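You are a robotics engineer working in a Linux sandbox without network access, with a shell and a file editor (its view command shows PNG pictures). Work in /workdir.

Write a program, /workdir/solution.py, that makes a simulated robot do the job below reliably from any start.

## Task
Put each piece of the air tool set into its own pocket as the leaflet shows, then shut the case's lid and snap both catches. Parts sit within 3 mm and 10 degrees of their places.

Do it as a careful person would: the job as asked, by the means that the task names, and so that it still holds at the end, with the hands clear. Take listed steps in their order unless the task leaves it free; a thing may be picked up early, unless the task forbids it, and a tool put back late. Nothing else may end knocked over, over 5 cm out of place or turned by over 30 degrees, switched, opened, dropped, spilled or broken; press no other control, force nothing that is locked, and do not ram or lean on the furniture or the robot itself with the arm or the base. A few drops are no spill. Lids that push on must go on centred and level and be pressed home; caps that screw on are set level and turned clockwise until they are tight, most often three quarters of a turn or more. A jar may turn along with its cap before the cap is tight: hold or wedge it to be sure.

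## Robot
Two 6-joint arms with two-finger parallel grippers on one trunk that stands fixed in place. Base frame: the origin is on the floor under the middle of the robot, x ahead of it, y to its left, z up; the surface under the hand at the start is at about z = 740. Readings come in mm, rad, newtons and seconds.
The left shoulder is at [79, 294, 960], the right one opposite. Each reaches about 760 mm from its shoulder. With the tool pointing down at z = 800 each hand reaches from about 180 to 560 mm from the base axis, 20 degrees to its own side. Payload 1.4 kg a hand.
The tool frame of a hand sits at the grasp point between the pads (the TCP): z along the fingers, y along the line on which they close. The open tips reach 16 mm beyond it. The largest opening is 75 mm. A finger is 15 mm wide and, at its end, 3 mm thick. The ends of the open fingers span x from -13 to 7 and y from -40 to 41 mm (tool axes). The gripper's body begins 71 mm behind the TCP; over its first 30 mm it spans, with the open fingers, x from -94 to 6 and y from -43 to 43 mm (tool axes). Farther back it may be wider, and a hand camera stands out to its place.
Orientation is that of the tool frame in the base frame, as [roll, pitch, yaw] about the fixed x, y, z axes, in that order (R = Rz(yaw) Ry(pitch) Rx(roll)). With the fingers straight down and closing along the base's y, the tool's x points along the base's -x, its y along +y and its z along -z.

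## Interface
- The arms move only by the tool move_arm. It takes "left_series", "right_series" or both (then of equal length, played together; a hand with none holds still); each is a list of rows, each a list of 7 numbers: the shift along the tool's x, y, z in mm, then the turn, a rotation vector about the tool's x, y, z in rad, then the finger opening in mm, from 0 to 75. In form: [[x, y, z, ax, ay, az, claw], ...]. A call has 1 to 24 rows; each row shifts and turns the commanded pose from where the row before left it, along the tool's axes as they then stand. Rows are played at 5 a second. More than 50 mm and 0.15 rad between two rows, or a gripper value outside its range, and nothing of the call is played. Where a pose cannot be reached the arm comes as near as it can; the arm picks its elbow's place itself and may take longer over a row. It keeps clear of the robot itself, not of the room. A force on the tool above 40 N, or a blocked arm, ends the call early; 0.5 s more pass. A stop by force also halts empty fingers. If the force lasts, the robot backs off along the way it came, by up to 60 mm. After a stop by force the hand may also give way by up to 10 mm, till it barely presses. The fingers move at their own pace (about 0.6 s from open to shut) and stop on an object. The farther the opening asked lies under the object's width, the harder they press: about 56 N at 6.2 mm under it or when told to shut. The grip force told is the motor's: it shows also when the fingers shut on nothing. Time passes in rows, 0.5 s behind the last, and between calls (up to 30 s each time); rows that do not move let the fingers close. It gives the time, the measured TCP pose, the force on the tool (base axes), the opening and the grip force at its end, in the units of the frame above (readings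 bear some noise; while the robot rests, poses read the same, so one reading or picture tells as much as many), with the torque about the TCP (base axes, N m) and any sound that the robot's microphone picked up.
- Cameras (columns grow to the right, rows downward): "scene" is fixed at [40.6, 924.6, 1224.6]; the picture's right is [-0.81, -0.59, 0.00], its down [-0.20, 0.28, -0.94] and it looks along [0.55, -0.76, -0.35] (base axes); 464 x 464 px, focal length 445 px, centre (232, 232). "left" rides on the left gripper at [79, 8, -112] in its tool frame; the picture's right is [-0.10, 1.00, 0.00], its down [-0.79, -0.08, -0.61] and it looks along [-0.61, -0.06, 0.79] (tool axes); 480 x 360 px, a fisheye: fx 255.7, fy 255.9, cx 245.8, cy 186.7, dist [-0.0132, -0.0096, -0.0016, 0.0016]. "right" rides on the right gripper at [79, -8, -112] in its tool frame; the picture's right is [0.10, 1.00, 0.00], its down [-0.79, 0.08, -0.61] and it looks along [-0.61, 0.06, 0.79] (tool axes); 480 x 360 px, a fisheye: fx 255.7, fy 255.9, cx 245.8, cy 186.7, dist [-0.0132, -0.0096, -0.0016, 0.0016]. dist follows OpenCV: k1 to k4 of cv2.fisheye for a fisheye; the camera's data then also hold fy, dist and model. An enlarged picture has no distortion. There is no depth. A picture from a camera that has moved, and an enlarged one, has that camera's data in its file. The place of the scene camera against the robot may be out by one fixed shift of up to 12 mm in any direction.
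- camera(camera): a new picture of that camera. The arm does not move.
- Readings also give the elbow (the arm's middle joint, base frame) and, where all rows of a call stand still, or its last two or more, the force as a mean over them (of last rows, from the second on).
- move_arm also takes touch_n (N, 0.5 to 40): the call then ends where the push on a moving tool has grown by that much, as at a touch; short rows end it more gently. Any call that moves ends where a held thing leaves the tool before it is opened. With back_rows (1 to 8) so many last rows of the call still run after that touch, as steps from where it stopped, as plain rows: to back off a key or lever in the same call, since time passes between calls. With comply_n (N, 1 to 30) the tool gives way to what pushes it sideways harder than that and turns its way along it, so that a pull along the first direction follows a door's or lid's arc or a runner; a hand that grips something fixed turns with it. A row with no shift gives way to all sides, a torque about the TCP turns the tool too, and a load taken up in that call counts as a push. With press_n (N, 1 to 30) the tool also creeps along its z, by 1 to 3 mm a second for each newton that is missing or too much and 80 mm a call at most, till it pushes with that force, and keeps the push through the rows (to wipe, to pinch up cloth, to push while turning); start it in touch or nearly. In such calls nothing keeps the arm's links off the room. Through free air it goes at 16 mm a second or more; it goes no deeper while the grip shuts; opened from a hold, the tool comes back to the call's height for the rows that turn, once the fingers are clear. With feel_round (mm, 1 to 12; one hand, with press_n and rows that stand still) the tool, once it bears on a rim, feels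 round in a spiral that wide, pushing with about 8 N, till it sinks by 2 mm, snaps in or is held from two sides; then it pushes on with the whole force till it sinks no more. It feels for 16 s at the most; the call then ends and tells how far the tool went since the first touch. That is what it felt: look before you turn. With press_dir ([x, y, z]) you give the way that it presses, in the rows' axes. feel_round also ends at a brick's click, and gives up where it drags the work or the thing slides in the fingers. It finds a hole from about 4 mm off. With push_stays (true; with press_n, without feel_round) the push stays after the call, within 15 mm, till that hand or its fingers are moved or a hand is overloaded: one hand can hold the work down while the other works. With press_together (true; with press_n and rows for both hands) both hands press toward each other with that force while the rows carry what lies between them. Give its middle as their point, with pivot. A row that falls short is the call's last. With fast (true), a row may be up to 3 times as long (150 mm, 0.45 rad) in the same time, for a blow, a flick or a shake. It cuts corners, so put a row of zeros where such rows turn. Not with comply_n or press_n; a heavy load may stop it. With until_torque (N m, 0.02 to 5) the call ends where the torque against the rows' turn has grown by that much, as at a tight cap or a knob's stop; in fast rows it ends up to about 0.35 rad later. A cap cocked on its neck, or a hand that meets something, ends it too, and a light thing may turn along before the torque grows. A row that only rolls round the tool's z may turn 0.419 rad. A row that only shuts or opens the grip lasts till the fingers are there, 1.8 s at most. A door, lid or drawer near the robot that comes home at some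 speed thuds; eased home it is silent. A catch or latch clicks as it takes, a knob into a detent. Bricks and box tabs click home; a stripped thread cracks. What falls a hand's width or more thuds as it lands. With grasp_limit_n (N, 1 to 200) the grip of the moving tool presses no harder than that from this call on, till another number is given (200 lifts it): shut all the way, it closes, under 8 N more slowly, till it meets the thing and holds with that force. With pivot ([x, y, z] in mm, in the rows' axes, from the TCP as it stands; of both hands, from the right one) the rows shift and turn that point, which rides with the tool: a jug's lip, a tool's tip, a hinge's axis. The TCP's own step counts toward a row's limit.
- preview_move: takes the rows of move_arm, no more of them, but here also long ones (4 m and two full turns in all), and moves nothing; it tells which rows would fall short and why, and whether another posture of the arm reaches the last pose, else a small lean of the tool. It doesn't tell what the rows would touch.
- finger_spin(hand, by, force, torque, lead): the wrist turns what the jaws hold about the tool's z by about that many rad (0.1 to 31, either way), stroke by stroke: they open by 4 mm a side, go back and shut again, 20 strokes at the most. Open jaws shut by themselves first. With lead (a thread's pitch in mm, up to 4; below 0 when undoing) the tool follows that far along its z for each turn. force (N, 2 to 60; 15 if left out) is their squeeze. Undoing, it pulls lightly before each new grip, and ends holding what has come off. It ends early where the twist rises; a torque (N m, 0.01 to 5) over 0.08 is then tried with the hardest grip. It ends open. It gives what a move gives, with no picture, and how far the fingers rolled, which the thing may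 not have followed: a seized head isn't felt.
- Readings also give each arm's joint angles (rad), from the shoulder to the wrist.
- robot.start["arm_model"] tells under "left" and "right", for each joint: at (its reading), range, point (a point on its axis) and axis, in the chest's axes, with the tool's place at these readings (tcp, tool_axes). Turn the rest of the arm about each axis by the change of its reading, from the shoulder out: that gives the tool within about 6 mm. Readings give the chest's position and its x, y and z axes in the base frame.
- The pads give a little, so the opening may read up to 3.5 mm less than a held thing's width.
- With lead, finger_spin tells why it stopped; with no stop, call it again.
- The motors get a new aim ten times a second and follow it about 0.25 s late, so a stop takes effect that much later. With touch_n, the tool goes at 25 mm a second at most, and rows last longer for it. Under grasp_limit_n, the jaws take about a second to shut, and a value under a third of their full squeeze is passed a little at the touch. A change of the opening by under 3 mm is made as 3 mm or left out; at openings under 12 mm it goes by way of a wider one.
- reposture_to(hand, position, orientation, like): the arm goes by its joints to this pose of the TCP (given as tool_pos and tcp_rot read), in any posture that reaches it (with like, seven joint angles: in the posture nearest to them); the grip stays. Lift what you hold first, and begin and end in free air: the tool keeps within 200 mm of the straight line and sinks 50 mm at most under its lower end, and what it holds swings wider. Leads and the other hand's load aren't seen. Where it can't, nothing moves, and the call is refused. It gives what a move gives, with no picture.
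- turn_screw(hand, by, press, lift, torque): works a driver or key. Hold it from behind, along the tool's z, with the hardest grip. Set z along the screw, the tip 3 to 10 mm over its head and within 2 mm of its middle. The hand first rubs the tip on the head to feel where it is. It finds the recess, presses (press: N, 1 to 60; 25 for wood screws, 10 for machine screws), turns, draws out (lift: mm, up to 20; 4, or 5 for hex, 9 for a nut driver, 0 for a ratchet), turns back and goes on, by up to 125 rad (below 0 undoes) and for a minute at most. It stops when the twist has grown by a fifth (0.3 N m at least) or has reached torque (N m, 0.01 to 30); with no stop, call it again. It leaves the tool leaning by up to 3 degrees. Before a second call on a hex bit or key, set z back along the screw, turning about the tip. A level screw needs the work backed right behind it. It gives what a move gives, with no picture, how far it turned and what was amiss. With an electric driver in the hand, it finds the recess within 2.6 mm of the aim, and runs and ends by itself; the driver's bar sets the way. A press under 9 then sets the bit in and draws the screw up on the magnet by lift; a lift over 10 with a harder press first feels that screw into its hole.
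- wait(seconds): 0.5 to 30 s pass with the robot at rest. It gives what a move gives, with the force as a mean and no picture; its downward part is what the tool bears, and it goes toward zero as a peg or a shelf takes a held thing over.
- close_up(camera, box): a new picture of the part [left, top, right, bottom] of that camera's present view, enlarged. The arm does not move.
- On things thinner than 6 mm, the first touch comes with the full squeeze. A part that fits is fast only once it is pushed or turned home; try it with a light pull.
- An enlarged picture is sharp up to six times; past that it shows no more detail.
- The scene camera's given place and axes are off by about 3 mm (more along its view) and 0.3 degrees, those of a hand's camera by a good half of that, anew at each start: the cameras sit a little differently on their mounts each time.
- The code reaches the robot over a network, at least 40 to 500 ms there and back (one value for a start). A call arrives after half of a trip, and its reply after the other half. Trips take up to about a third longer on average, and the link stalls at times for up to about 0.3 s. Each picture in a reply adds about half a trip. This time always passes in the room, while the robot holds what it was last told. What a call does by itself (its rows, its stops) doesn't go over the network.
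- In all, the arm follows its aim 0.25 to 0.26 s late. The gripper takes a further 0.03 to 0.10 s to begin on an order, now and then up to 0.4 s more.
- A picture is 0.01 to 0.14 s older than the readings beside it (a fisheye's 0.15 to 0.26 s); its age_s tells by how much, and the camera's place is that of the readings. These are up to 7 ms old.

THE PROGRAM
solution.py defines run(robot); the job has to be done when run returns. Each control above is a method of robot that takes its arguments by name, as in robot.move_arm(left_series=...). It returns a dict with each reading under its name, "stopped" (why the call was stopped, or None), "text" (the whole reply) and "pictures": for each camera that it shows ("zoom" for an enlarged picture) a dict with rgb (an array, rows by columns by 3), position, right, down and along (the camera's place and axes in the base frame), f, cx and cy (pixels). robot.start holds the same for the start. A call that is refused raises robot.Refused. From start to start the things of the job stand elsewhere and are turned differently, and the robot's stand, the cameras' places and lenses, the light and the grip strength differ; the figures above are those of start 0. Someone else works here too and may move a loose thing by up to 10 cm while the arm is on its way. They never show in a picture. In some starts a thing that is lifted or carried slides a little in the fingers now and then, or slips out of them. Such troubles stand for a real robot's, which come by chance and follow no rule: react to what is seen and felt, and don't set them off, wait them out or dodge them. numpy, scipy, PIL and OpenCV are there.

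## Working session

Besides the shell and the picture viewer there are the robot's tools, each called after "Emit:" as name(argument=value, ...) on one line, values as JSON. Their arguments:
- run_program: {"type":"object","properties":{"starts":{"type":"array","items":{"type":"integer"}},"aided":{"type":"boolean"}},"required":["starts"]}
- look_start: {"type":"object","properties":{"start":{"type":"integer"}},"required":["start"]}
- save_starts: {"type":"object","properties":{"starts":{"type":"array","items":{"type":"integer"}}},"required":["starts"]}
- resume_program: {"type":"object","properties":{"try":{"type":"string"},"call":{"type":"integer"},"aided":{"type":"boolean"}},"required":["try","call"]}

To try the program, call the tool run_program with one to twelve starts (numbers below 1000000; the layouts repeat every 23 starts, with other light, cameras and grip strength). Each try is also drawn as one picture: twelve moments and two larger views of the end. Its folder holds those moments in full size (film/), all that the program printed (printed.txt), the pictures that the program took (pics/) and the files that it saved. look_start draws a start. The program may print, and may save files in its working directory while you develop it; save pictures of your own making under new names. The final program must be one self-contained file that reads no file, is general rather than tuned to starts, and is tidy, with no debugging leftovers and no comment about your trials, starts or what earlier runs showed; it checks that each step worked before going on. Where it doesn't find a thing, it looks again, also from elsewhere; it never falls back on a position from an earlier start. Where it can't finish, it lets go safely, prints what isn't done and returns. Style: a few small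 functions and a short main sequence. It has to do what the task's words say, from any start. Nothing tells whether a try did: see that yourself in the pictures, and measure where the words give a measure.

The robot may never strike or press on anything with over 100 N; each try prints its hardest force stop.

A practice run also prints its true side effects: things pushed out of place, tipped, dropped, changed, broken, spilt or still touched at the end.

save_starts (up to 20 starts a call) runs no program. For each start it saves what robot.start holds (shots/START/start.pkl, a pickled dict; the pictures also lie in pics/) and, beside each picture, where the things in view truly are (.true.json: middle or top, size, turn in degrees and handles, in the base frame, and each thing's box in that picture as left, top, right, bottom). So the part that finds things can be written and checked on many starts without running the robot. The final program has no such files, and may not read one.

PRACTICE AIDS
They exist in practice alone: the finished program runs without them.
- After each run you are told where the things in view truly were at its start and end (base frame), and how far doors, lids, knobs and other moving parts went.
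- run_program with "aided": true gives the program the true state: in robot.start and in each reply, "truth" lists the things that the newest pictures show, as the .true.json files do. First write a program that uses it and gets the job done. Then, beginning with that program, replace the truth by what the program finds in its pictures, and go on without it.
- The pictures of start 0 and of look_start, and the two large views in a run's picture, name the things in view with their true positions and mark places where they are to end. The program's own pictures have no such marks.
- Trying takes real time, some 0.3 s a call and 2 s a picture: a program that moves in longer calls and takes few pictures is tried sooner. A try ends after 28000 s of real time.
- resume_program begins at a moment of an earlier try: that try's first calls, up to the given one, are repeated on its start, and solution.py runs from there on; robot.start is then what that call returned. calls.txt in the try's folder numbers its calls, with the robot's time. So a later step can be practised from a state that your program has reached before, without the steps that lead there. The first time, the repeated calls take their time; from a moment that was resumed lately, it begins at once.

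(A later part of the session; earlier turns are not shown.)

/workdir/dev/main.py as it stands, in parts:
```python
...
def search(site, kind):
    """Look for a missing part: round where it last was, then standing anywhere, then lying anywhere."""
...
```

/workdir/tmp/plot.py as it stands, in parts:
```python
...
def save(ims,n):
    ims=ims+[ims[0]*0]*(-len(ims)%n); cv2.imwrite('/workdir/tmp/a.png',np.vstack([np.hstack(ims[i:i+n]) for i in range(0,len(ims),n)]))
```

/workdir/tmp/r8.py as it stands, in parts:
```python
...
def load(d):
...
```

```bash
cd /workdir && cat src/h_handle.py src/j_main.py
```

```text
# ---------------------------------------------------------------- picking up and putting down

def regrip_fits(view, arm):
    """Fits of the load to a picture, from ever wilder guesses of how it may have slid and turned in the jaws."""
    kind, across = arm.load.kind, heading(inv(arm.grip) @ turned(Z, 90))
    turns = [(0, 0, 0)] + [axis * angle for axis in (Y, Z) for angle in (-0.2, 0.2, -0.4, 0.4)]
    shifts = [-arm.tool[2, :3] * down for down in (0, 5, 10, 15)] + [-5 * X, 5 * X]
    for turn, shift in itertools.product(turns, shifts):
        guess = arm.tool @ pose(PINCH + shift, turn) @ pose(-PINCH) @ arm.grip
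        yield fit(view, kind.shape, guess, (0.7, 3, 3, 2, 0.3, 4 if kind.period else 0.1), SPANS, across)


def see_load(arm, border=12, fresh=False):
    """Measure how the part lies in the jaws. Gives the view. A grip that is not fresh is kept unless it shows wrong."""
    part, shape = arm.load, arm.load.kind.shape
    view = arm.look(apply(arm.tool @ arm.grip, shape.middle), part.kind.radius + border)
    bare, held, met = View(view.picture, view.camera, view.screens[:1]), arm.tool @ arm.grip, 0
    if not fresh:
        met = fit(bare, shape, held, [0.12] * 6, (1, 0.5))[1]
        slid = fit(bare, shape, held, (0.12, 0.12, 3, 2, 0.3, 0.3), SPANS, heading(inv(arm.grip) @ turned(Z, 90)))
        held, met = slid if slid[1] > met + 0.12 else (held, met)
    if met < 0.6:
        met = max(met + 0.2, 0.5)
        for found in regrip_fits(bare, arm):
            held, met = max((held, met), found, key=lambda entry: entry[1])
            if found[1] > 0.75:
                break
    part.pose, arm.grip = held, inv(arm.tool) @ held
    view.screens[1] = (shape, held)
    return view


def sight_part(site, arm, part):
    """Where an arm has to aim at a loose part. On the case, the foam's pattern is a surer guide than the part."""
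    if site.on_case(part):
        return case_in(site, arm.look(part.middle, part.kind.radius + 50)) @ inv(site.case) @ part.pose
    seen, met = track(look_at_part(site, arm, part, 20), part)
    return seen if met > 0.55 else part.pose


def pick(site, part, grasp):
    """From above a part, take it and lift it clear."""
    arm, lift = grasp.arm, grasp.lift(part.pose)
    arm.opening = grasp.opening
    arm.line(raised(part.pose @ grasp.hold, lift - 8), 10, still=1)
    T = sight_part(site, arm, part) @ grasp.hold
    aim = raised(T, arm.sinks)
    blocked = arm.lower(aim, touch_n=18) and distance(arm.tool, aim) > 3
    if not blocked:
        arm.jaws(0, grasp_limit_n=40)
    if blocked or not -4 < arm.gap - grasp.width < 8:
        arm.jaws(grasp.opening)
        arm.line(raised(T, lift))
        if not part.stands:     # it has to be looked at afresh
            site.loose.remove(part)
        raise Trouble(f'the fingers {"met something near" if blocked else "missed"} the {part.kind.name}')
    site.loose.remove(part)
    arm.load, arm.grasp = part, replace(grasp, width=arm.gap)
    arm.grip = pose((inv(arm.tool) @ aim)[:3, 3] * (1, 0, 1)) @ inv(grasp.hold)
    arm.line(raised(T, 18), 6, still=1)
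    see_load(arm, fresh=True)
    arm.sinks += np.clip(0.4 * (part.pose @ grasp.hold - arm.tool)[2, 3], -1, 1)


def fetch(site, part, grasp):
    """Look at a part from close by and pick it up. Gives False where it lies so that the grasp no longer suits."""
    arm = grasp.arm
    site.handled.append(part)
    site.stalls += 1
    bearable = strain(arm, part.pose @ grasp.hold) + 1 + site.stalls
    for _ in range(2):
        arm.opening = min(grasp.opening + 15, 75)
        travel(site, arm, grasp.above(part.pose))
        there = site.on_case(part) or look_again(site, arm, part)
        if not (there and strain(arm, part.pose @ grasp.hold) < bearable and can_take(site, part, grasp, 5)):
            return False
        if distance(arm.tool, grasp.above(part.pose)) < 20:
            break
    pick(site, part, grasp)
    return True


def release(arm):
    """Open the jaws and draw the hand up. Gives the part."""
    part, arm.load, opening = arm.load, None, min(arm.grasp.width + 9, arm.grasp.opening)
    arm.jaws(opening)
    for _ in range(5):
        if arm.gap < opening - 2:       # wedged in a pocket, the fingers would lift the case
            arm.jaws(0)
            arm.nudge(3 * Z)
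            arm.jaws(opening)
    arm.line(raised(arm.tool, arm.grasp.lift(arm.tool @ arm.grip) + 5), 8, still=1)
    return part


def set_down(site, arm, place):
    """Stand the load on the table."""
    travel(site, arm, raised(place @ inv(arm.grip), 20))
    see_load(arm)
    arm.line(raised(place @ inv(arm.grip), -2), 2.5, still=1)
    site.loose.append(laid_down(release(arm).kind, place, 45))


def press_in(site, arm, place):
    """Look how far the load has sunk, and press on while it gives. Gives the eye, the case and the load's height."""
    shape, last = arm.load.kind.shape, 0
    while True:
        view = arm.look(apply(site.case @ place, shape.middle), arm.load.kind.radius + 50)
        case = case_in(site, view)
        height = (inv(case) @ arm.tool @ arm.grip)[2, 3]
        if not place[2, 3] + 1.5 < height < last - 1.3:
            return view.eye, case, height
        arm.line(raised(arm.tool, max(place[2, 3] - height - 2, -10)), 2, still=1)
        last = height


def sink(site, arm, place):
    """Get the load into a place in the case's frame. Gives the case as the arm sees it.

    Each miss tells how far the joints' friction and the eye for depth mislead.
    """
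    kind, depth, bias = arm.load.kind, -place[2, 3], np.zeros(6)
    enough = max(0.7 * depth, 3 + kind.radius / 70)     # a long part can sink some way with one end on the rim
    bearable = strain(arm, site.case @ place @ inv(arm.grip)) + 6
    for attempt in range(11):
        goal = place @ pose((*circle(attempt // 4 * 0.8, sides=5)[2 * attempt % 5], 0))     # later ones feel round
        aim = case_in(site, see_load(arm, 50)) @ goal @ pose(bias[:3], bias[3:]) @ inv(arm.grip)
        if attempt and strain(arm, aim) > bearable:
            raise Trouble(f'the {kind.name} has turned too far in the jaws')
        arm.follow([arm.inverse(raised(aim, depth + up)) for up in (9, -min(depth + 3, 7))], 2, still=1)
        eye, case, height = press_in(site, arm, place)
        if height < -enough:
            return case
        if attempt and height > 12:
            raise Trouble(f'something keeps the {kind.name} from its pocket')
        if height < -2.1:       # the fingers may bear on the foam: sinking as far once more will do
            enough = max(0.7 * depth - 0.6, 2)
        else:                   # it bears on the rim, so its true height is nil
            foot = arm.tool @ arm.grip
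            arm.grip = inv(arm.tool) @ pose(0.7 * np.clip(height, -1.3, 1.5) * unit(foot[:3, 3] - eye)) @ foot
        bias -= 0.35 * np.clip(twist(inv(case @ goal) @ arm.tool @ arm.grip), -2.5, 2.5) * (1, 1, 0, 0, 0, 1)
        arm.line(raised(arm.tool, 16 - min(height, 0)), 6, still=1)
    raise Trouble(f'the {kind.name} does not go into its pocket')


def insert(site, arm, place):
    """Set the load into its pocket and let go of it."""
    kind, place = arm.load.kind, inv(site.case) @ place
    travel(site, arm, raised(site.case @ place @ inv(arm.grip), 15 - place[2, 3]))
    case = sink(site, arm, place)
    for step in range(8):       # the fingers have to open above the foam
        short = 1.5 - lowest_tip(inv(case) @ arm.tool, arm.gap)
        if short > 1.3:
            arm.nudge(Z * min(short, 2)) if step else arm.line(raised(arm.tool, short), 1.5, still=1)
    part = release(arm)
    part.seat = raised(place, -place[2, 3] - kind.depth)
    part.pose = site.case @ part.seat
    site.packed.append(part)

# ---------------------------------------------------------------- the job

def put_away(site, arm, way):
    """Put the load down at the end of a way, or of the next best one that the grip allows."""
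    part = arm.load
    for way, margin in itertools.product(WAYS[WAYS.index(way):], (0.5, -2)):
        option = chooser(site, part, way)(replace(arm.grasp, hold=inv(arm.grip), margin=margin), np.inf)
        if option and way == POCKET:
            insert(site, arm, option[1])
            arm.jaws(75)
            return confirm(site, arm, [part], part.middle if part.kind.radius > 50 else None)
        if option:
            return set_down(site, arm, option[1])
    raise Trouble(f'no place to put the {part.kind.name} down')


def transfer(site, parts, ways):
    """Move one of the parts along the best of the ways that any can take. Gives whether there was such a way."""
    for way, part in itertools.product(ways, parts):
        grasp = best_grasp(site, part, way)
        if grasp:
            if fetch(site, part, grasp):
                put_away(site, grasp.arm, way)
            return True
    return False


def within_reach(site, part):
    return any(can_take(site, part, grasp) for _, grasp in grasps(site, part))


def way_out(site, part, holders):
    """How to get at a part behind the case with some reach to spare: (holder, lid angle, draw, way), or None."""
    best, least = None, np.inf
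    stages = (15, 0), (2, 0), (2, FULL_DRAW / 2), (2, FULL_DRAW)
    for (angle, draw), way, holder in itertools.product(stages, WAYS[1:3], holders):
        trial = site.supposing(draw, lid=angle, holder=holder)
        grasp = least > 3 and can_draw(site, holder, draw) and best_grasp(trial, part, way)
        if grasp and (cost := strain(grasp.arm, part.pose @ grasp.hold) + site.whim()) < least - 0.5:
            best, least = (holder, angle, draw, way), cost
    return best


def fetch_from_behind(site, part):
    """With the lid lowered by one hand, let the other bring out a part and all others that the lid is in the way of.

    Gives whether that may help.
    """
    holders, hindering = lid_arms(site)[::-1 if site.stalls % 2 else 1], in_the_way(site, FULL_DRAW)
    cleared = replace(site, loose=[other for other in site.loose if other not in hindering])
    plan = way_out(cleared, part, holders)
    if plan and plan[2] and transfer(site, hindering, WAYS[1:3]):
        return True
    plan = way_out(site, part, holders) if hindering else plan
    if not plan:
        return False
    blocked = [other for other in site.loose if other is not part and not within_reach(site, other)]
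    take_lid(site, plan[0])
    for _ in range(3):
        holder, angle, draw, way = plan
        draw_case(site, draw)
        swing_lid(site, angle)
        transfer(site, [part], [way])
        plan = part in site.loose and way_out(site, part, [holder])
        if not plan:
            break
    for other in blocked * 2:
        if other in site.loose:
            transfer(site, [other], [way])
    open_lid(site)
    return True


def peek(site):
    take_lid(site, lid_arms(site)[0])
    swing_lid(site, 15)
    look_behind(site, site.other(site.holder))
    open_lid(site)


def search(site, kind):
    """Look for a missing part: round where it last was, then standing anywhere, then lying anywhere."""
    missing, tiles = site.missing(kind), block((300, 480, 660), range(-540, 541, 180), [TABLE + 10])
    steps = [lambda: survey(site, -150), lambda: peek(site), lambda: survey(site, 100), lambda: hunt(site, kind, tiles)]
    lost = [part for part in site.handled if part.kind is kind and part not in site.loose + site.packed]
    if lost:
        last = np.array([*lost[-1].middle[:2], site.floor(lost[-1].middle) + 8])
        foam = apply(site.case, block((-55, 0, 55), (-105, -35, 35, 105), [8]))
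        near, foam = (sorted(points, key=lambda point: norm(point - last)) for points in (tiles, foam))
        moved = [lambda: survey(site, CHANCE.uniform(-150, 100))] if lost[-1].stands else []
        steps = [lambda: inspect(site, kind, last), *moved, lambda: hunt(site, kind, [last, *near[:4]]),
                 lambda: any(inspect(site, kind, spot) for spot in foam if norm(spot - last) < 200),
                 lambda: hunt(site, kind, near[4:9]), *steps]
    for step in steps:
        step()
        if site.missing(kind) < missing:
            site.handled = [part for part in site.handled if part not in lost[-1:]]
            return
    raise Trouble(f'the {kind.name} was not found')


def neighbours(part, others):
    """Those of the others that lie close to a part, the closest first."""
    gaps = [(norm(other.middle - part.middle) - other.kind.radius, other) for other in others if other is not part]
    return [other for gap, other in sorted(gaps, key=merit_of) if gap < part.kind.radius + 25]


def make_room(site, part):
    """Take a neighbour of a part away, even out of its pocket. Gives whether there was one to take."""
    if transfer(site, neighbours(part, site.loose), WAYS[1:]):
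        return True
    frees = lambda gone: within_reach(replace(site, packed=[other for other in site.packed if other not in gone]), part)
    packed = neighbours(part, site.packed)
    for other in sorted(packed, key=lambda other: not frees([other])) if site.on_case(part) and frees(packed) else ():
        site.packed.remove(other)
        site.loose.append(other)
        if transfer(site, [other], WAYS[1:3]):
            return True
        site.packed.append(site.loose.pop())
    return False


def advance(site, kind):
    """Bring a part of the kind into its pocket, or one step nearer to it."""
    if site.missing(kind):
        return search(site, kind)
    parts = [part for part in site.loose if part.kind is kind]
    parts = [part for part in parts if not part.stands] or parts
    part = parts[0]
    if transfer(site, parts, WAYS) or part.stands and fetch_from_behind(site, part) or make_room(site, part):
        return
    if site.on_case(part):      # it has to be looked at afresh
        site.loose.remove(part)
        site.handled.append(part)
    else:                       # from close by it may look nearer
        part.pose = pose(6 * unit((site.nearest_arm(part.middle).base - part.middle) * (1, 1, 0))) @ part.pose


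def pack(site, kind):
    for _ in range(6 + 4 * len(kind.seats)):
        if site.counts()[kind]:
            advance(site, kind)
    if site.counts()[kind]:
        raise Trouble(f'the {kind.name} cannot be brought to its pocket')


def pack_again(site):
    """Look at every pocket, and put right what has come out of place."""
    review(site)
    for kind in KINDS:
        pack(site, kind)


def recover(site):
    """Get the hands clear and empty, the case's place known and, while there is more to pack, the lid open."""
    if site.holder and site.holder.gap < TAB_WIDTH - 6:
        leave_lid(site)
    for arm in site.free_arms():
        if arm.tool[2, 3] < TABLE + 120:
            arm.line(raised(arm.tool, 50), 8)
    if not site.holder:
        relocate_case(site, min(site.arms, key=lambda arm: distance(arm.tool, site.case)))
    for arm in site.arms:
        if arm.load:
            put_away(site, arm, WAYS[1])
    if not site.holder and site.lid < LID_OPEN and any(site.counts().values()):
        take_lid(site, lid_arms(site)[0])
    if site.holder:
        open_lid(site)


def insist(site, step, *args):
    """Do a step, trying again after trouble. Gives whether it is done."""
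    for attempt in range(7):
        try:
            if attempt and site.home is not None:
                recover(site)
            step(site, *args)
            return True
        except Trouble as trouble:
            print(f'Setback: {trouble}.')
    return False


def withdraw(site):
    """Let go of everything and take the hands away, as far as that can be done."""
    with contextlib.suppress(Trouble):
        if site.holder or any(arm.load for arm in site.arms):
            recover(site)
    for arm in site.arms:
        with contextlib.suppress(Trouble):
            if arm.load:
                arm.line(raised(arm.tool, TABLE - arm.tool[2, 3]), 5, touch_n=15)
                release(arm)
            if arm is site.holder:
                leave_lid(site)
            if site.case is not None:
                park(site, arm)


def run(robot):
    site = Site([Arm(robot, side) for side in ('left', 'right')])
    steps = [('find the case', calibrate), ('find the parts', survey),
             *((f'pack the {kind.name}', pack, kind) for kind in KINDS),
             ('check the pockets', pack_again), ('shut the lid', shut_lid),
             *((f'snap the {arm.side} catch', snap, arm, catch) for arm, catch in zip(site.arms, CATCHES))]
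    while steps and insist(site, *steps[0][1:]):
        del steps[0]
    withdraw(site)
    print('Not done: ' + ', '.join(step[0] for step in steps) if steps else 'The case is packed, shut and snapped.')
```

```bash
cd /workdir && python3 - <<'E'
import json,glob,re
fs=sorted(glob.glob('runs/071_start1037/pics/*.json'), key=lambda f:int(re.search(r'/(\d+)_',f).group(1)))
for f in fs[125:215]:
    j=json.load(open(f)); print(f.split('/')[-1], j['position'], j['along'], j['f'])
E
```

```text
843_zoom.json [400.3, 432.4, 1035.1] [0.9275, -0.067, -0.368] 357.6
082_zoom.json [300.2, -327.9, 1077.5] [0.7679, 0.075, -0.6361] 373.0
1530_zoom.json [410.6, -151.2, 1064.3] [0.7754, 0.4164, -0.4748] 603.5
616_zoom.json [300.2, -427.1, 1078.3] [0.7757, 0.0864, -0.6252] 350.6
197_zoom.json [544.9, 280.6, 871.1] [-0.1838, 0.7716, -0.6089] 386.5
1607_zoom.json [454.4, -218.1, 938.0] [0.189, 0.9022, -0.3877] 516.3
870_zoom.json [198.2, 230.4, 1027.1] [0.5764, -0.3499, -0.7386] 399.7
1455_zoom.json [243.5, -32.0, 928.6] [0.9073, -0.0995, -0.4085] 518.1
574_zoom.json [404.2, 242.4, 1047.3] [0.5632, -0.8164, -0.1274] 402.0
1016_zoom.json [402.1, -104.4, 985.4] [0.6184, 0.4441, -0.6484] 514.0
940_zoom.json [442.9, 454.4, 933.9] [0.9066, 0.3025, -0.2943] 397.5
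113_zoom.json [400.7, 212.4, 900.1] [0.5867, 0.1866, -0.788] 911.2
1735_zoom.json [299.6, -183.0, 1080.0] [0.7689, 0.0666, -0.6358] 443.0
1568_zoom.json [197.7, -333.8, 1030.4] [0.649, -0.0731, -0.7573] 401.5
707_zoom.json [318.1, 133.7, 1086.2] [0.5871, -0.4542, -0.67] 406.4
375_zoom.json [450.6, -107.4, 854.5] [0.3709, 0.8278, -0.421] 293.5
253_zoom.json [347.6, -85.8, 897.5] [0.3112, 0.7107, -0.6309] 433.6
340_zoom.json [218.7, -327.4, 872.5] [0.7499, -0.1991, -0.6309] 743.1
1709_zoom.json [434.8, -224.5, 937.9] [0.9104, 0.2609, -0.3211] 399.4
261_zoom.json [351.1, -88.6, 927.6] [0.3178, 0.7098, -0.6286] 514.3
000_left.json [216.8, 269.0, 1074.3] [0.6099, -0.057, -0.7904] 255.7
1443_zoom.json [228.0, 86.1, 1028.9] [0.3762, -0.5705, -0.7301] 399.7
700_zoom.json [444.2, 225.8, 1035.9] [0.8302, -0.2274, -0.509] 485.4
1284_zoom.json [401.7, -181.8, 1035.9] [0.9115, 0.0678, -0.4058] 231.8
1365_zoom.json [400.1, -238.7, 944.7] [0.1582, 0.9096, -0.3841] 521.6
065_zoom.json [136.0, 331.9, 1093.5] [0.7122, -0.0736, -0.698] 227.1
1025_zoom.json [197.0, 231.6, 1026.0] [0.5699, -0.3541, -0.7415] 399.7
1541_zoom.json [136.4, 432.9, 1091.6] [0.7107, -0.0741, -0.6996] 212.2
651_zoom.json [402.0, -233.9, 940.9] [0.1531, 0.9093, -0.3871] 519.6
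1422_zoom.json [378.6, -212.6, 1030.5] [0.6085, 0.2456, -0.7546] 399.7
585_zoom.json [516.3, -122.5, 947.1] [0.4033, 0.8939, -0.196] 513.4
730_zoom.json [340.4, -11.7, 941.3] [0.8969, -0.1883, -0.4001] 510.3
381_zoom.json [448.2, -109.1, 885.5] [0.37, 0.8294, -0.4185] 336.9
695_zoom.json [435.8, -223.2, 934.0] [0.9115, 0.2553, -0.3225] 395.1
788_zoom.json [295.8, 181.2, 1077.8] [0.7924, -0.0651, -0.6066] 436.4
1595_zoom.json [378.3, -209.3, 1030.0] [0.6061, 0.2528, -0.7541] 397.3
698_zoom.json [405.4, 125.8, 974.6] [0.8259, -0.4853, -0.2868] 485.6
486_zoom.json [405.0, -115.7, 986.7] [0.6277, 0.4258, -0.6517] 516.9
600_zoom.json [136.0, 431.5, 1093.4] [0.7119, -0.0686, -0.6989] 373.3
1737_zoom.json [299.6, -183.0, 1080.0] [0.769, 0.0666, -0.6358] 229.9
512_zoom.json [338.2, -107.7, 988.7] [0.4917, 0.4324, -0.7559] 517.8
1401_zoom.json [444.2, 224.1, 1035.8] [0.8281, -0.2293, -0.5115] 483.6
1126_zoom.json [200.2, 229.1, 1026.0] [0.5673, -0.3533, -0.7439] 395.3
1828_zoom.json [412.3, -199.0, 941.6] [0.0874, 0.9182, -0.3866] 518.1
942_zoom.json [317.5, 134.5, 1090.6] [0.5911, -0.4538, -0.6668] 413.4
617_zoom.json [300.2, -427.1, 1078.3] [0.7757, 0.0864, -0.6252] 435.8
1769_zoom.json [404.4, 239.8, 1047.8] [0.5637, -0.8163, -0.1263] 401.8
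111_zoom.json [399.0, 214.5, 904.8] [0.5895, 0.1649, -0.7907] 564.7
539_zoom.json [199.7, 230.6, 1026.4] [0.5688, -0.3516, -0.7436] 397.6
1341_zoom.json [198.7, -330.4, 1028.7] [0.6539, -0.0782, -0.7525] 398.9
1238_zoom.json [420.1, -218.2, 927.6] [0.1436, 0.9109, -0.3868] 516.3
1448_zoom.json [332.5, -78.2, 994.2] [0.4597, 0.4706, -0.7531] 520.1
546_zoom.json [136.4, 183.4, 1093.0] [0.7067, -0.0648, -0.7045] 346.3
1348_zoom.json [199.4, 229.6, 1029.0] [0.5747, -0.3501, -0.7397] 399.7
1785_zoom.json [143.2, -426.4, 1092.3] [0.6982, 0.0913, -0.7101] 414.1
1652_zoom.json [263.8, -326.5, 903.9] [0.2171, 0.8976, -0.3837] 513.1
1205_zoom.json [370.4, -119.8, 1006.2] [0.5315, 0.3941, -0.7498] 512.3
192_zoom.json [544.4, 281.7, 882.2] [-0.1631, 0.7752, -0.6103] 375.3
1501_zoom.json [139.0, -185.0, 1096.6] [0.6883, 0.0636, -0.7226] 430.1
1555_zoom.json [143.2, -427.9, 1093.7] [0.6956, 0.0885, -0.7129] 414.8
1181_zoom.json [442.3, 337.3, 1032.0] [0.8547, 0.0231, -0.5186] 477.3
408_zoom.json [526.6, -281.0, 880.1] [0.7378, 0.5265, -0.4226] 520.1
1559_zoom.json [301.0, -428.5, 1081.0] [0.7749, 0.0844, -0.6264] 435.8
554_zoom.json [398.9, 182.0, 1037.1] [0.9262, -0.0674, -0.3711] 411.8
1061_zoom.json [449.2, 56.8, 904.5] [0.8942, -0.0554, 0.4441] 859.5
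190_zoom.json [545.0, 283.4, 892.3] [-0.1531, 0.7768, -0.6109] 271.0
631_zoom.json [226.8, 86.3, 1029.2] [0.3721, -0.569, -0.7334] 399.7
1489_zoom.json [135.8, 183.3, 1094.7] [0.7104, -0.0636, -0.7009] 348.9
1859_zoom.json [434.7, -225.5, 933.1] [0.9091, 0.2585, -0.3267] 395.3
1834_zoom.json [455.1, -217.2, 938.2] [0.1851, 0.9023, -0.3894] 513.4
1352_zoom.json [220.6, 463.5, 1027.9] [0.5159, 0.4283, -0.742] 399.7
894_zoom.json [454.5, -216.7, 939.0] [0.1842, 0.9023, -0.3899] 510.1
1350_zoom.json [193.1, 332.4, 1026.5] [0.6677, 0.1055, -0.7368] 399.4
1148_zoom.json [404.2, -116.5, 985.8] [0.629, 0.4242, -0.6515] 518.7
074_zoom.json [399.7, 330.8, 1033.9] [0.9241, -0.07, -0.3756] 343.9
753_zoom.json [375.1, -220.6, 925.9] [0.0843, 0.9192, -0.3845] 514.3
1089_zoom.json [296.3, 433.4, 1077.9] [0.7906, -0.0709, -0.6082] 387.8
1593_zoom.json [373.6, -341.0, 1030.9] [0.6521, -0.0129, -0.7581] 398.9
233_zoom.json [386.3, -87.7, 902.1] [0.3092, 0.7179, -0.6237] 435.0
1507_zoom.json [300.6, -182.0, 1080.4] [0.771, 0.0651, -0.6334] 230.4
1630_zoom.json [446.5, -336.2, 1032.5] [0.841, -0.0054, -0.5409] 476.8
1177_zoom.json [409.8, 124.4, 974.7] [0.8284, -0.4842, -0.2817] 482.6
1156_zoom.json [338.9, -7.5, 943.3] [0.9011, -0.1689, -0.3995] 510.9
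807_zoom.json [404.9, -182.7, 1035.6] [0.915, 0.0727, -0.3969] 232.7
490_zoom.json [279.4, -8.7, 943.7] [0.9092, -0.1007, -0.4041] 511.7
835_zoom.json [136.7, 433.2, 1090.7] [0.7136, -0.0713, -0.6969] 212.7
1001_zoom.json [421.1, -216.5, 926.7] [0.1429, 0.9108, -0.3873] 512.6
1102_zoom.json [303.6, -428.7, 1077.8] [0.7757, 0.0873, -0.625] 382.0
644_zoom.json [378.9, -211.5, 1031.7] [0.6051, 0.2543, -0.7545] 399.7
1786_zoom.json [143.2, -426.4, 1092.3] [0.6982, 0.0913, -0.7101] 372.9
```

```bash
cd /workdir && python3 - <<'E'
import json,glob,os
from PIL import Image, ImageDraw
fs=sorted(glob.glob('runs/071_start1037/pics/*_zoom.json'), key=lambda f:int(os.path.basename(f).split('_')[0]))
sel=[f for f in fs if 425<=int(os.path.basename(f).split('_')[0])<=490]
for f in sel:
    j=json.load(open(f)); print(os.path.basename(f), j['position'], j['along'], j['f'])
W=220
sheet=Image.new('RGB',(W*6,W*((len(sel)+5)//6)))
for i,f in enumerate(sel):
    im=Image.open(f.replace('.json','.png')).convert('RGB'); im.thumbnail((W,W)); ImageDraw.Draw(im).text((2,2),os.path.basename(f)[:4],fill=(255,0,0))
    sheet.paste(im,(i%6*W,i//6*W))
sheet.save('tmp/sheet1037.png')
E
sed -n 425,490p runs/071_start1037/calls.txt | awk '{printf "%s:%s:%s ", $1,$2,$4}' | fold -w 200
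```

```text
428_zoom.json [340.0, -144.3, 888.9] [0.3931, 0.8278, -0.4003] 482.3
430_zoom.json [274.3, -276.1, 911.5] [0.7492, 0.2146, -0.6267] 511.5
432_zoom.json [277.7, -275.5, 904.9] [0.756, 0.2063, -0.6212] 806.1
437_zoom.json [275.1, -274.5, 885.3] [0.7451, 0.2094, -0.6333] 887.5
439_zoom.json [354.1, -132.6, 907.8] [0.6237, 0.4516, -0.6379] 418.8
441_zoom.json [354.7, -127.9, 885.6] [0.6262, 0.454, -0.6338] 427.1
443_zoom.json [354.6, -127.9, 877.3] [0.6263, 0.4539, -0.6337] 415.4
447_zoom.json [355.4, -127.6, 924.4] [0.6261, 0.4535, -0.6342] 481.6
449_zoom.json [229.7, -229.6, 935.8] [0.5241, 0.2675, -0.8086] 542.2
451_zoom.json [228.8, -231.1, 929.6] [0.5259, 0.2686, -0.807] 856.3
455_zoom.json [230.1, -232.1, 909.5] [0.5226, 0.2689, -0.8091] 874.1
460_zoom.json [304.4, -87.3, 1061.2] [0.5537, 0.5868, -0.591] 408.1
463_zoom.json [436.3, -163.8, 1044.8] [0.433, 0.8884, -0.1527] 401.3
465_zoom.json [161.8, -123.6, 906.0] [0.8857, -0.2289, -0.4039] 507.8
467_zoom.json [242.8, -209.0, 960.3] [0.5511, 0.3552, -0.7552] 508.1
469_zoom.json [263.5, -326.0, 901.0] [0.22, 0.898, -0.3811] 511.5
471_zoom.json [221.6, -220.4, 1024.3] [0.5443, 0.3588, -0.7583] 395.1
473_zoom.json [205.7, -228.4, 1028.1] [0.5484, 0.3527, -0.7583] 397.2
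475_zoom.json [376.8, -210.6, 1032.8] [0.6079, 0.2445, -0.7554] 401.7
477_zoom.json [282.6, -37.0, 946.6] [0.899, -0.168, -0.4044] 512.6
479_zoom.json [371.5, -120.1, 1006.8] [0.532, 0.3961, -0.7483] 511.7
481_zoom.json [400.8, -235.6, 944.7] [0.1559, 0.9088, -0.3872] 512.6
484_zoom.json [346.1, -13.8, 944.5] [0.8934, -0.1987, -0.4029] 512.3
486_zoom.json [405.0, -115.7, 986.7] [0.6277, 0.4258, -0.6517] 516.9
488_zoom.json [456.9, -219.3, 940.3] [0.1858, 0.9041, -0.3848] 517.2
490_zoom.json [279.4, -8.7, 943.7] [0.9092, -0.1007, -0.4041] 511.7
425:898.1:move_arm 426:898.2:close_up 427:903.0:move_arm 428:903.2:close_up 429:912.9:move_arm 430:913.0:close_up 431:916.2:move_arm 432:916.3:close_up 433:919.5:move_arm 434:919.6:close_up 435:940.5:
move_arm 436:940.6:close_up 437:943.6:move_arm 438:943.7:close_up 439:946.8:move_arm 440:946.9:close_up 441:973.3:move_arm 442:973.4:close_up 443:976.6:move_arm 444:976.7:close_up 445:979.8:move_arm 4
46:979.9:close_up 447:1013.9:move_arm 448:1018.9:move_arm 449:1018.9:close_up 450:1037.8:move_arm 451:1042.7:move_arm 452:1042.8:close_up 453:1046.2:move_arm 454:1046.3:close_up 455:1049.7:move_arm 45
6:1049.8:close_up 457:1081.8:move_arm 458:1081.9:close_up 459:1085.5:move_arm 460:1085.6:close_up 461:1088.9:move_arm 462:1089.0:close_up 463:1092.4:move_arm 464:1092.4:close_up 465:1124.0:move_arm 46
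6:1124.1:close_up 467:1127.1:move_arm 468:1127.2:close_up 469:1130.3:move_arm 470:1130.4:close_up 471:1157.3:move_arm 472:1162.4:move_arm 473:1162.5:close_up 474:1191.6:move_arm 475:1196.8:move_arm 47
6:1196.8:close_up 477:1199.9:move_arm 478:1200.0:close_up 479:1203.0:move_arm 480:1203.1:close_up 481:1232.5:move_arm 482:1232.6:close_up 483:1235.2:move_arm 484:1235.4:close_up 485:1240.0:move_arm 48
6:1243.9:move_arm 487:1244.0:close_up 488:1257.4:move_arm 489:1259.4:move_arm 490:1259.5:close_up 
```

View /workdir/tmp/sheet1037.png

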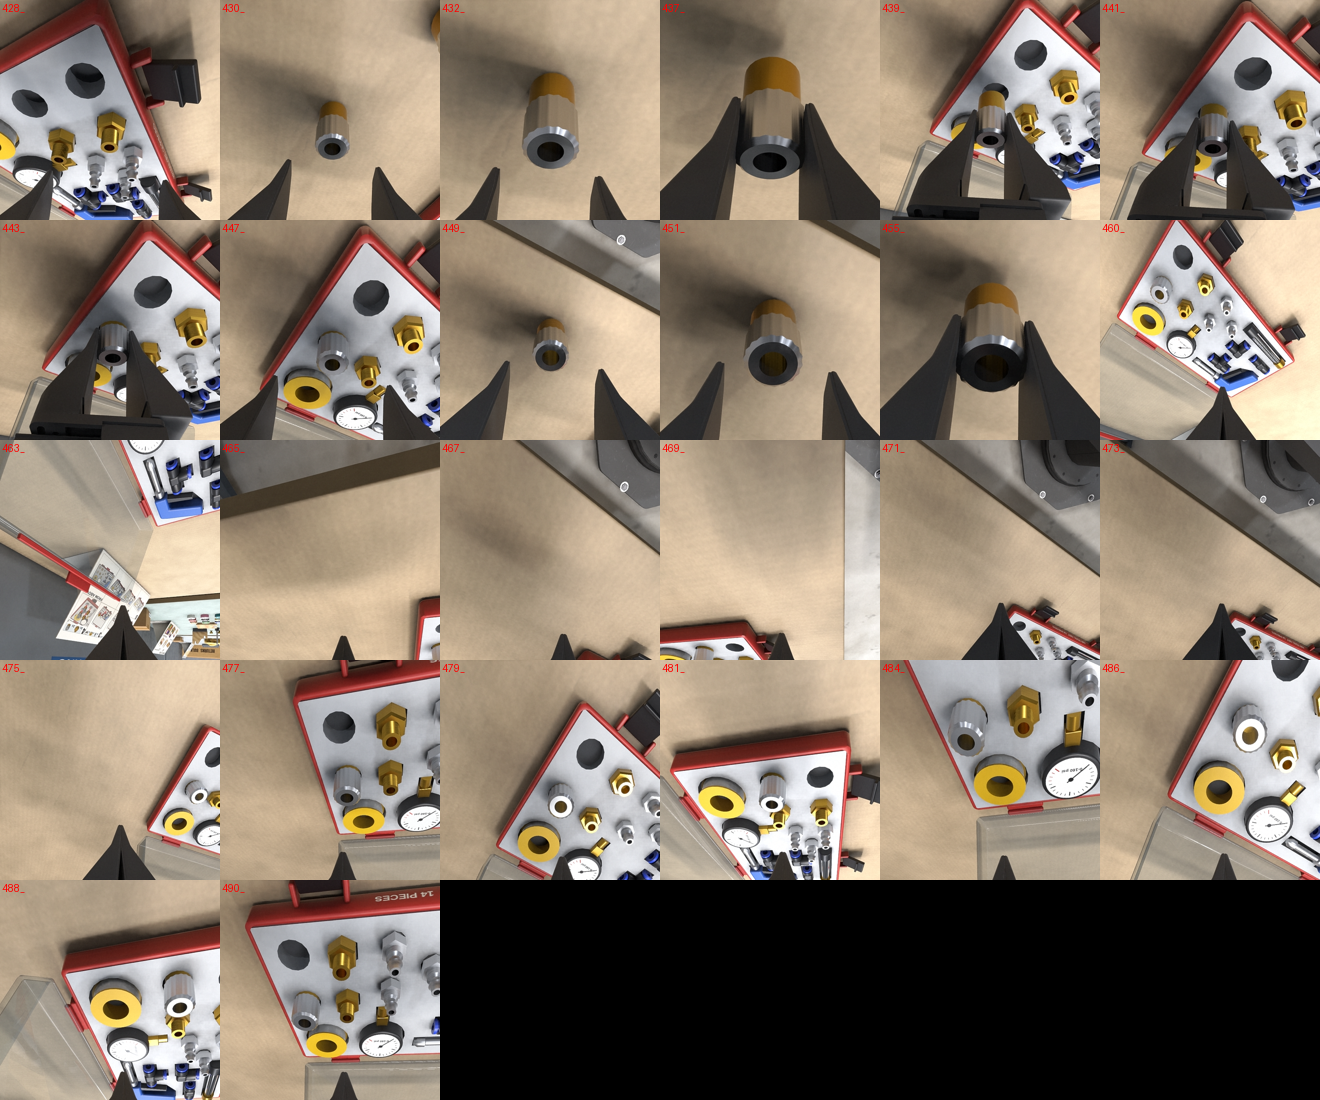

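```bash
cd /workdir && ls -t tmp | head -20; for f in $(grep -l "^1024" tmp/* 2>/dev/null); do echo $f; head -c 700 $f; echo; python3 dev/measure.py $f; done
```

```text
sheet1037.png
ends070.txt
src_070
final_070.py
res.txt
ed10.py
a.png
ed9.py
y3_1.pkl
y3_0.pkl
y4.py
y3.py
ed8.py
triples.pkl
y2.py
y1.py
z15.py
z12_1.pkl
z12_0.pkl
z14.py
tmp/ends070.txt
1024: blow gun middle [482.0, 14.0, 766.0], turned -89.0 degrees; dial gauge middle [487.0, -87.0, 766.0], turned -90.0 degrees; thread tape roll middle [498.0, -151.0, 767.0], turned -64.0 degrees; tire chuck middle [388.0, 24.0, 768.0], turned -90.0 degrees; quick coupler middle [438.0, -161.0, 770.0], turned -64.0 degrees; hex reducer middle [438.0, -122.0, 772.0], turned -150.0 degrees; quick coupler middle [391.0, -161.0, 770.0], turned -171.0 degrees; hex reducer middle [392.0, -122.0, 772.0], turned 30.0 degrees; steel nipple middle [408.0, -52.0, 774.0], turned -30.0 degrees; steel nipple middle [388.0, -82.0, 774.0], turned 91.0 degrees; steel nipple middle [426.0, -83.0, 774.0], tu
1024 case yaw -0.2 worst: tire chuck 2.1 [-1.6  0.9  1. ] tee connector 1.9 [ 1.9 -0.4  0. ] max turn 1.2
1025 case yaw -0.1 worst: blow gun 1.8 [-0.9  1.5  0. ] tee connector 1.7 [1.7 0.5 0. ] max turn 1.1
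1026 case yaw 0.2 worst: tire chuck 1.6 [-0.7  1.   1. ] tee connector 1.6 [1.5 0.2 0. ] max turn 2.2
1027 case yaw 0.3 worst: elbow connector 2.9 [2.4 1.6 0. ] dial gauge 2.0 [ 1.1 -1.6 -0.5] max turn 1.3
1028 case yaw 0.3 worst: steel nipple 1.4 [ 0.  -1.3 -0.5] dial gauge 1.4 [ 1.1 -0.6 -0.5] max turn 3.3
1029 case yaw -0.0 worst: tire chuck 2.1 [-1.7  0.6  1. ] tee connector 1.3 [0.7 1.1 0. ] max turn 4.0
1030 case yaw -0.3 worst: tire chuck 1.8 [1.3 0.7 1. ] elbow connector 1.4 [0.7 1.3 0. ] max turn 1.7
1031 case yaw 0.8 worst: tire chuck 2.0 [-1.3  1.   1. ] quick coupler 1.7 [-1.6 -0.  -0.5] max turn 4.2
1032 case yaw 0.1 worst: tire chuck 1.8 [-1.5 -0.2  1. ] elbow connector 1.8 [ 1.6 -0.8  0. ] max turn 1.1
1033 case yaw 0.7 worst: blow gun 2.6 [-1.6  2.1  0. ] tire chuck 2.4 [ 1.7 -1.3  1. ] max turn 0.7
1034 case yaw -0.3 worst: straight connector 1.8 [-0.8  1.3  1. ] tire chuck 1.8 [1.3 0.6 1. ] max turn 1.7
1035 case yaw -0.2 worst: tape roll 1.9 [1.9 0.1 0. ] blow gun 1.7 [-1.4  1.1  0. ] max turn 3.8
```

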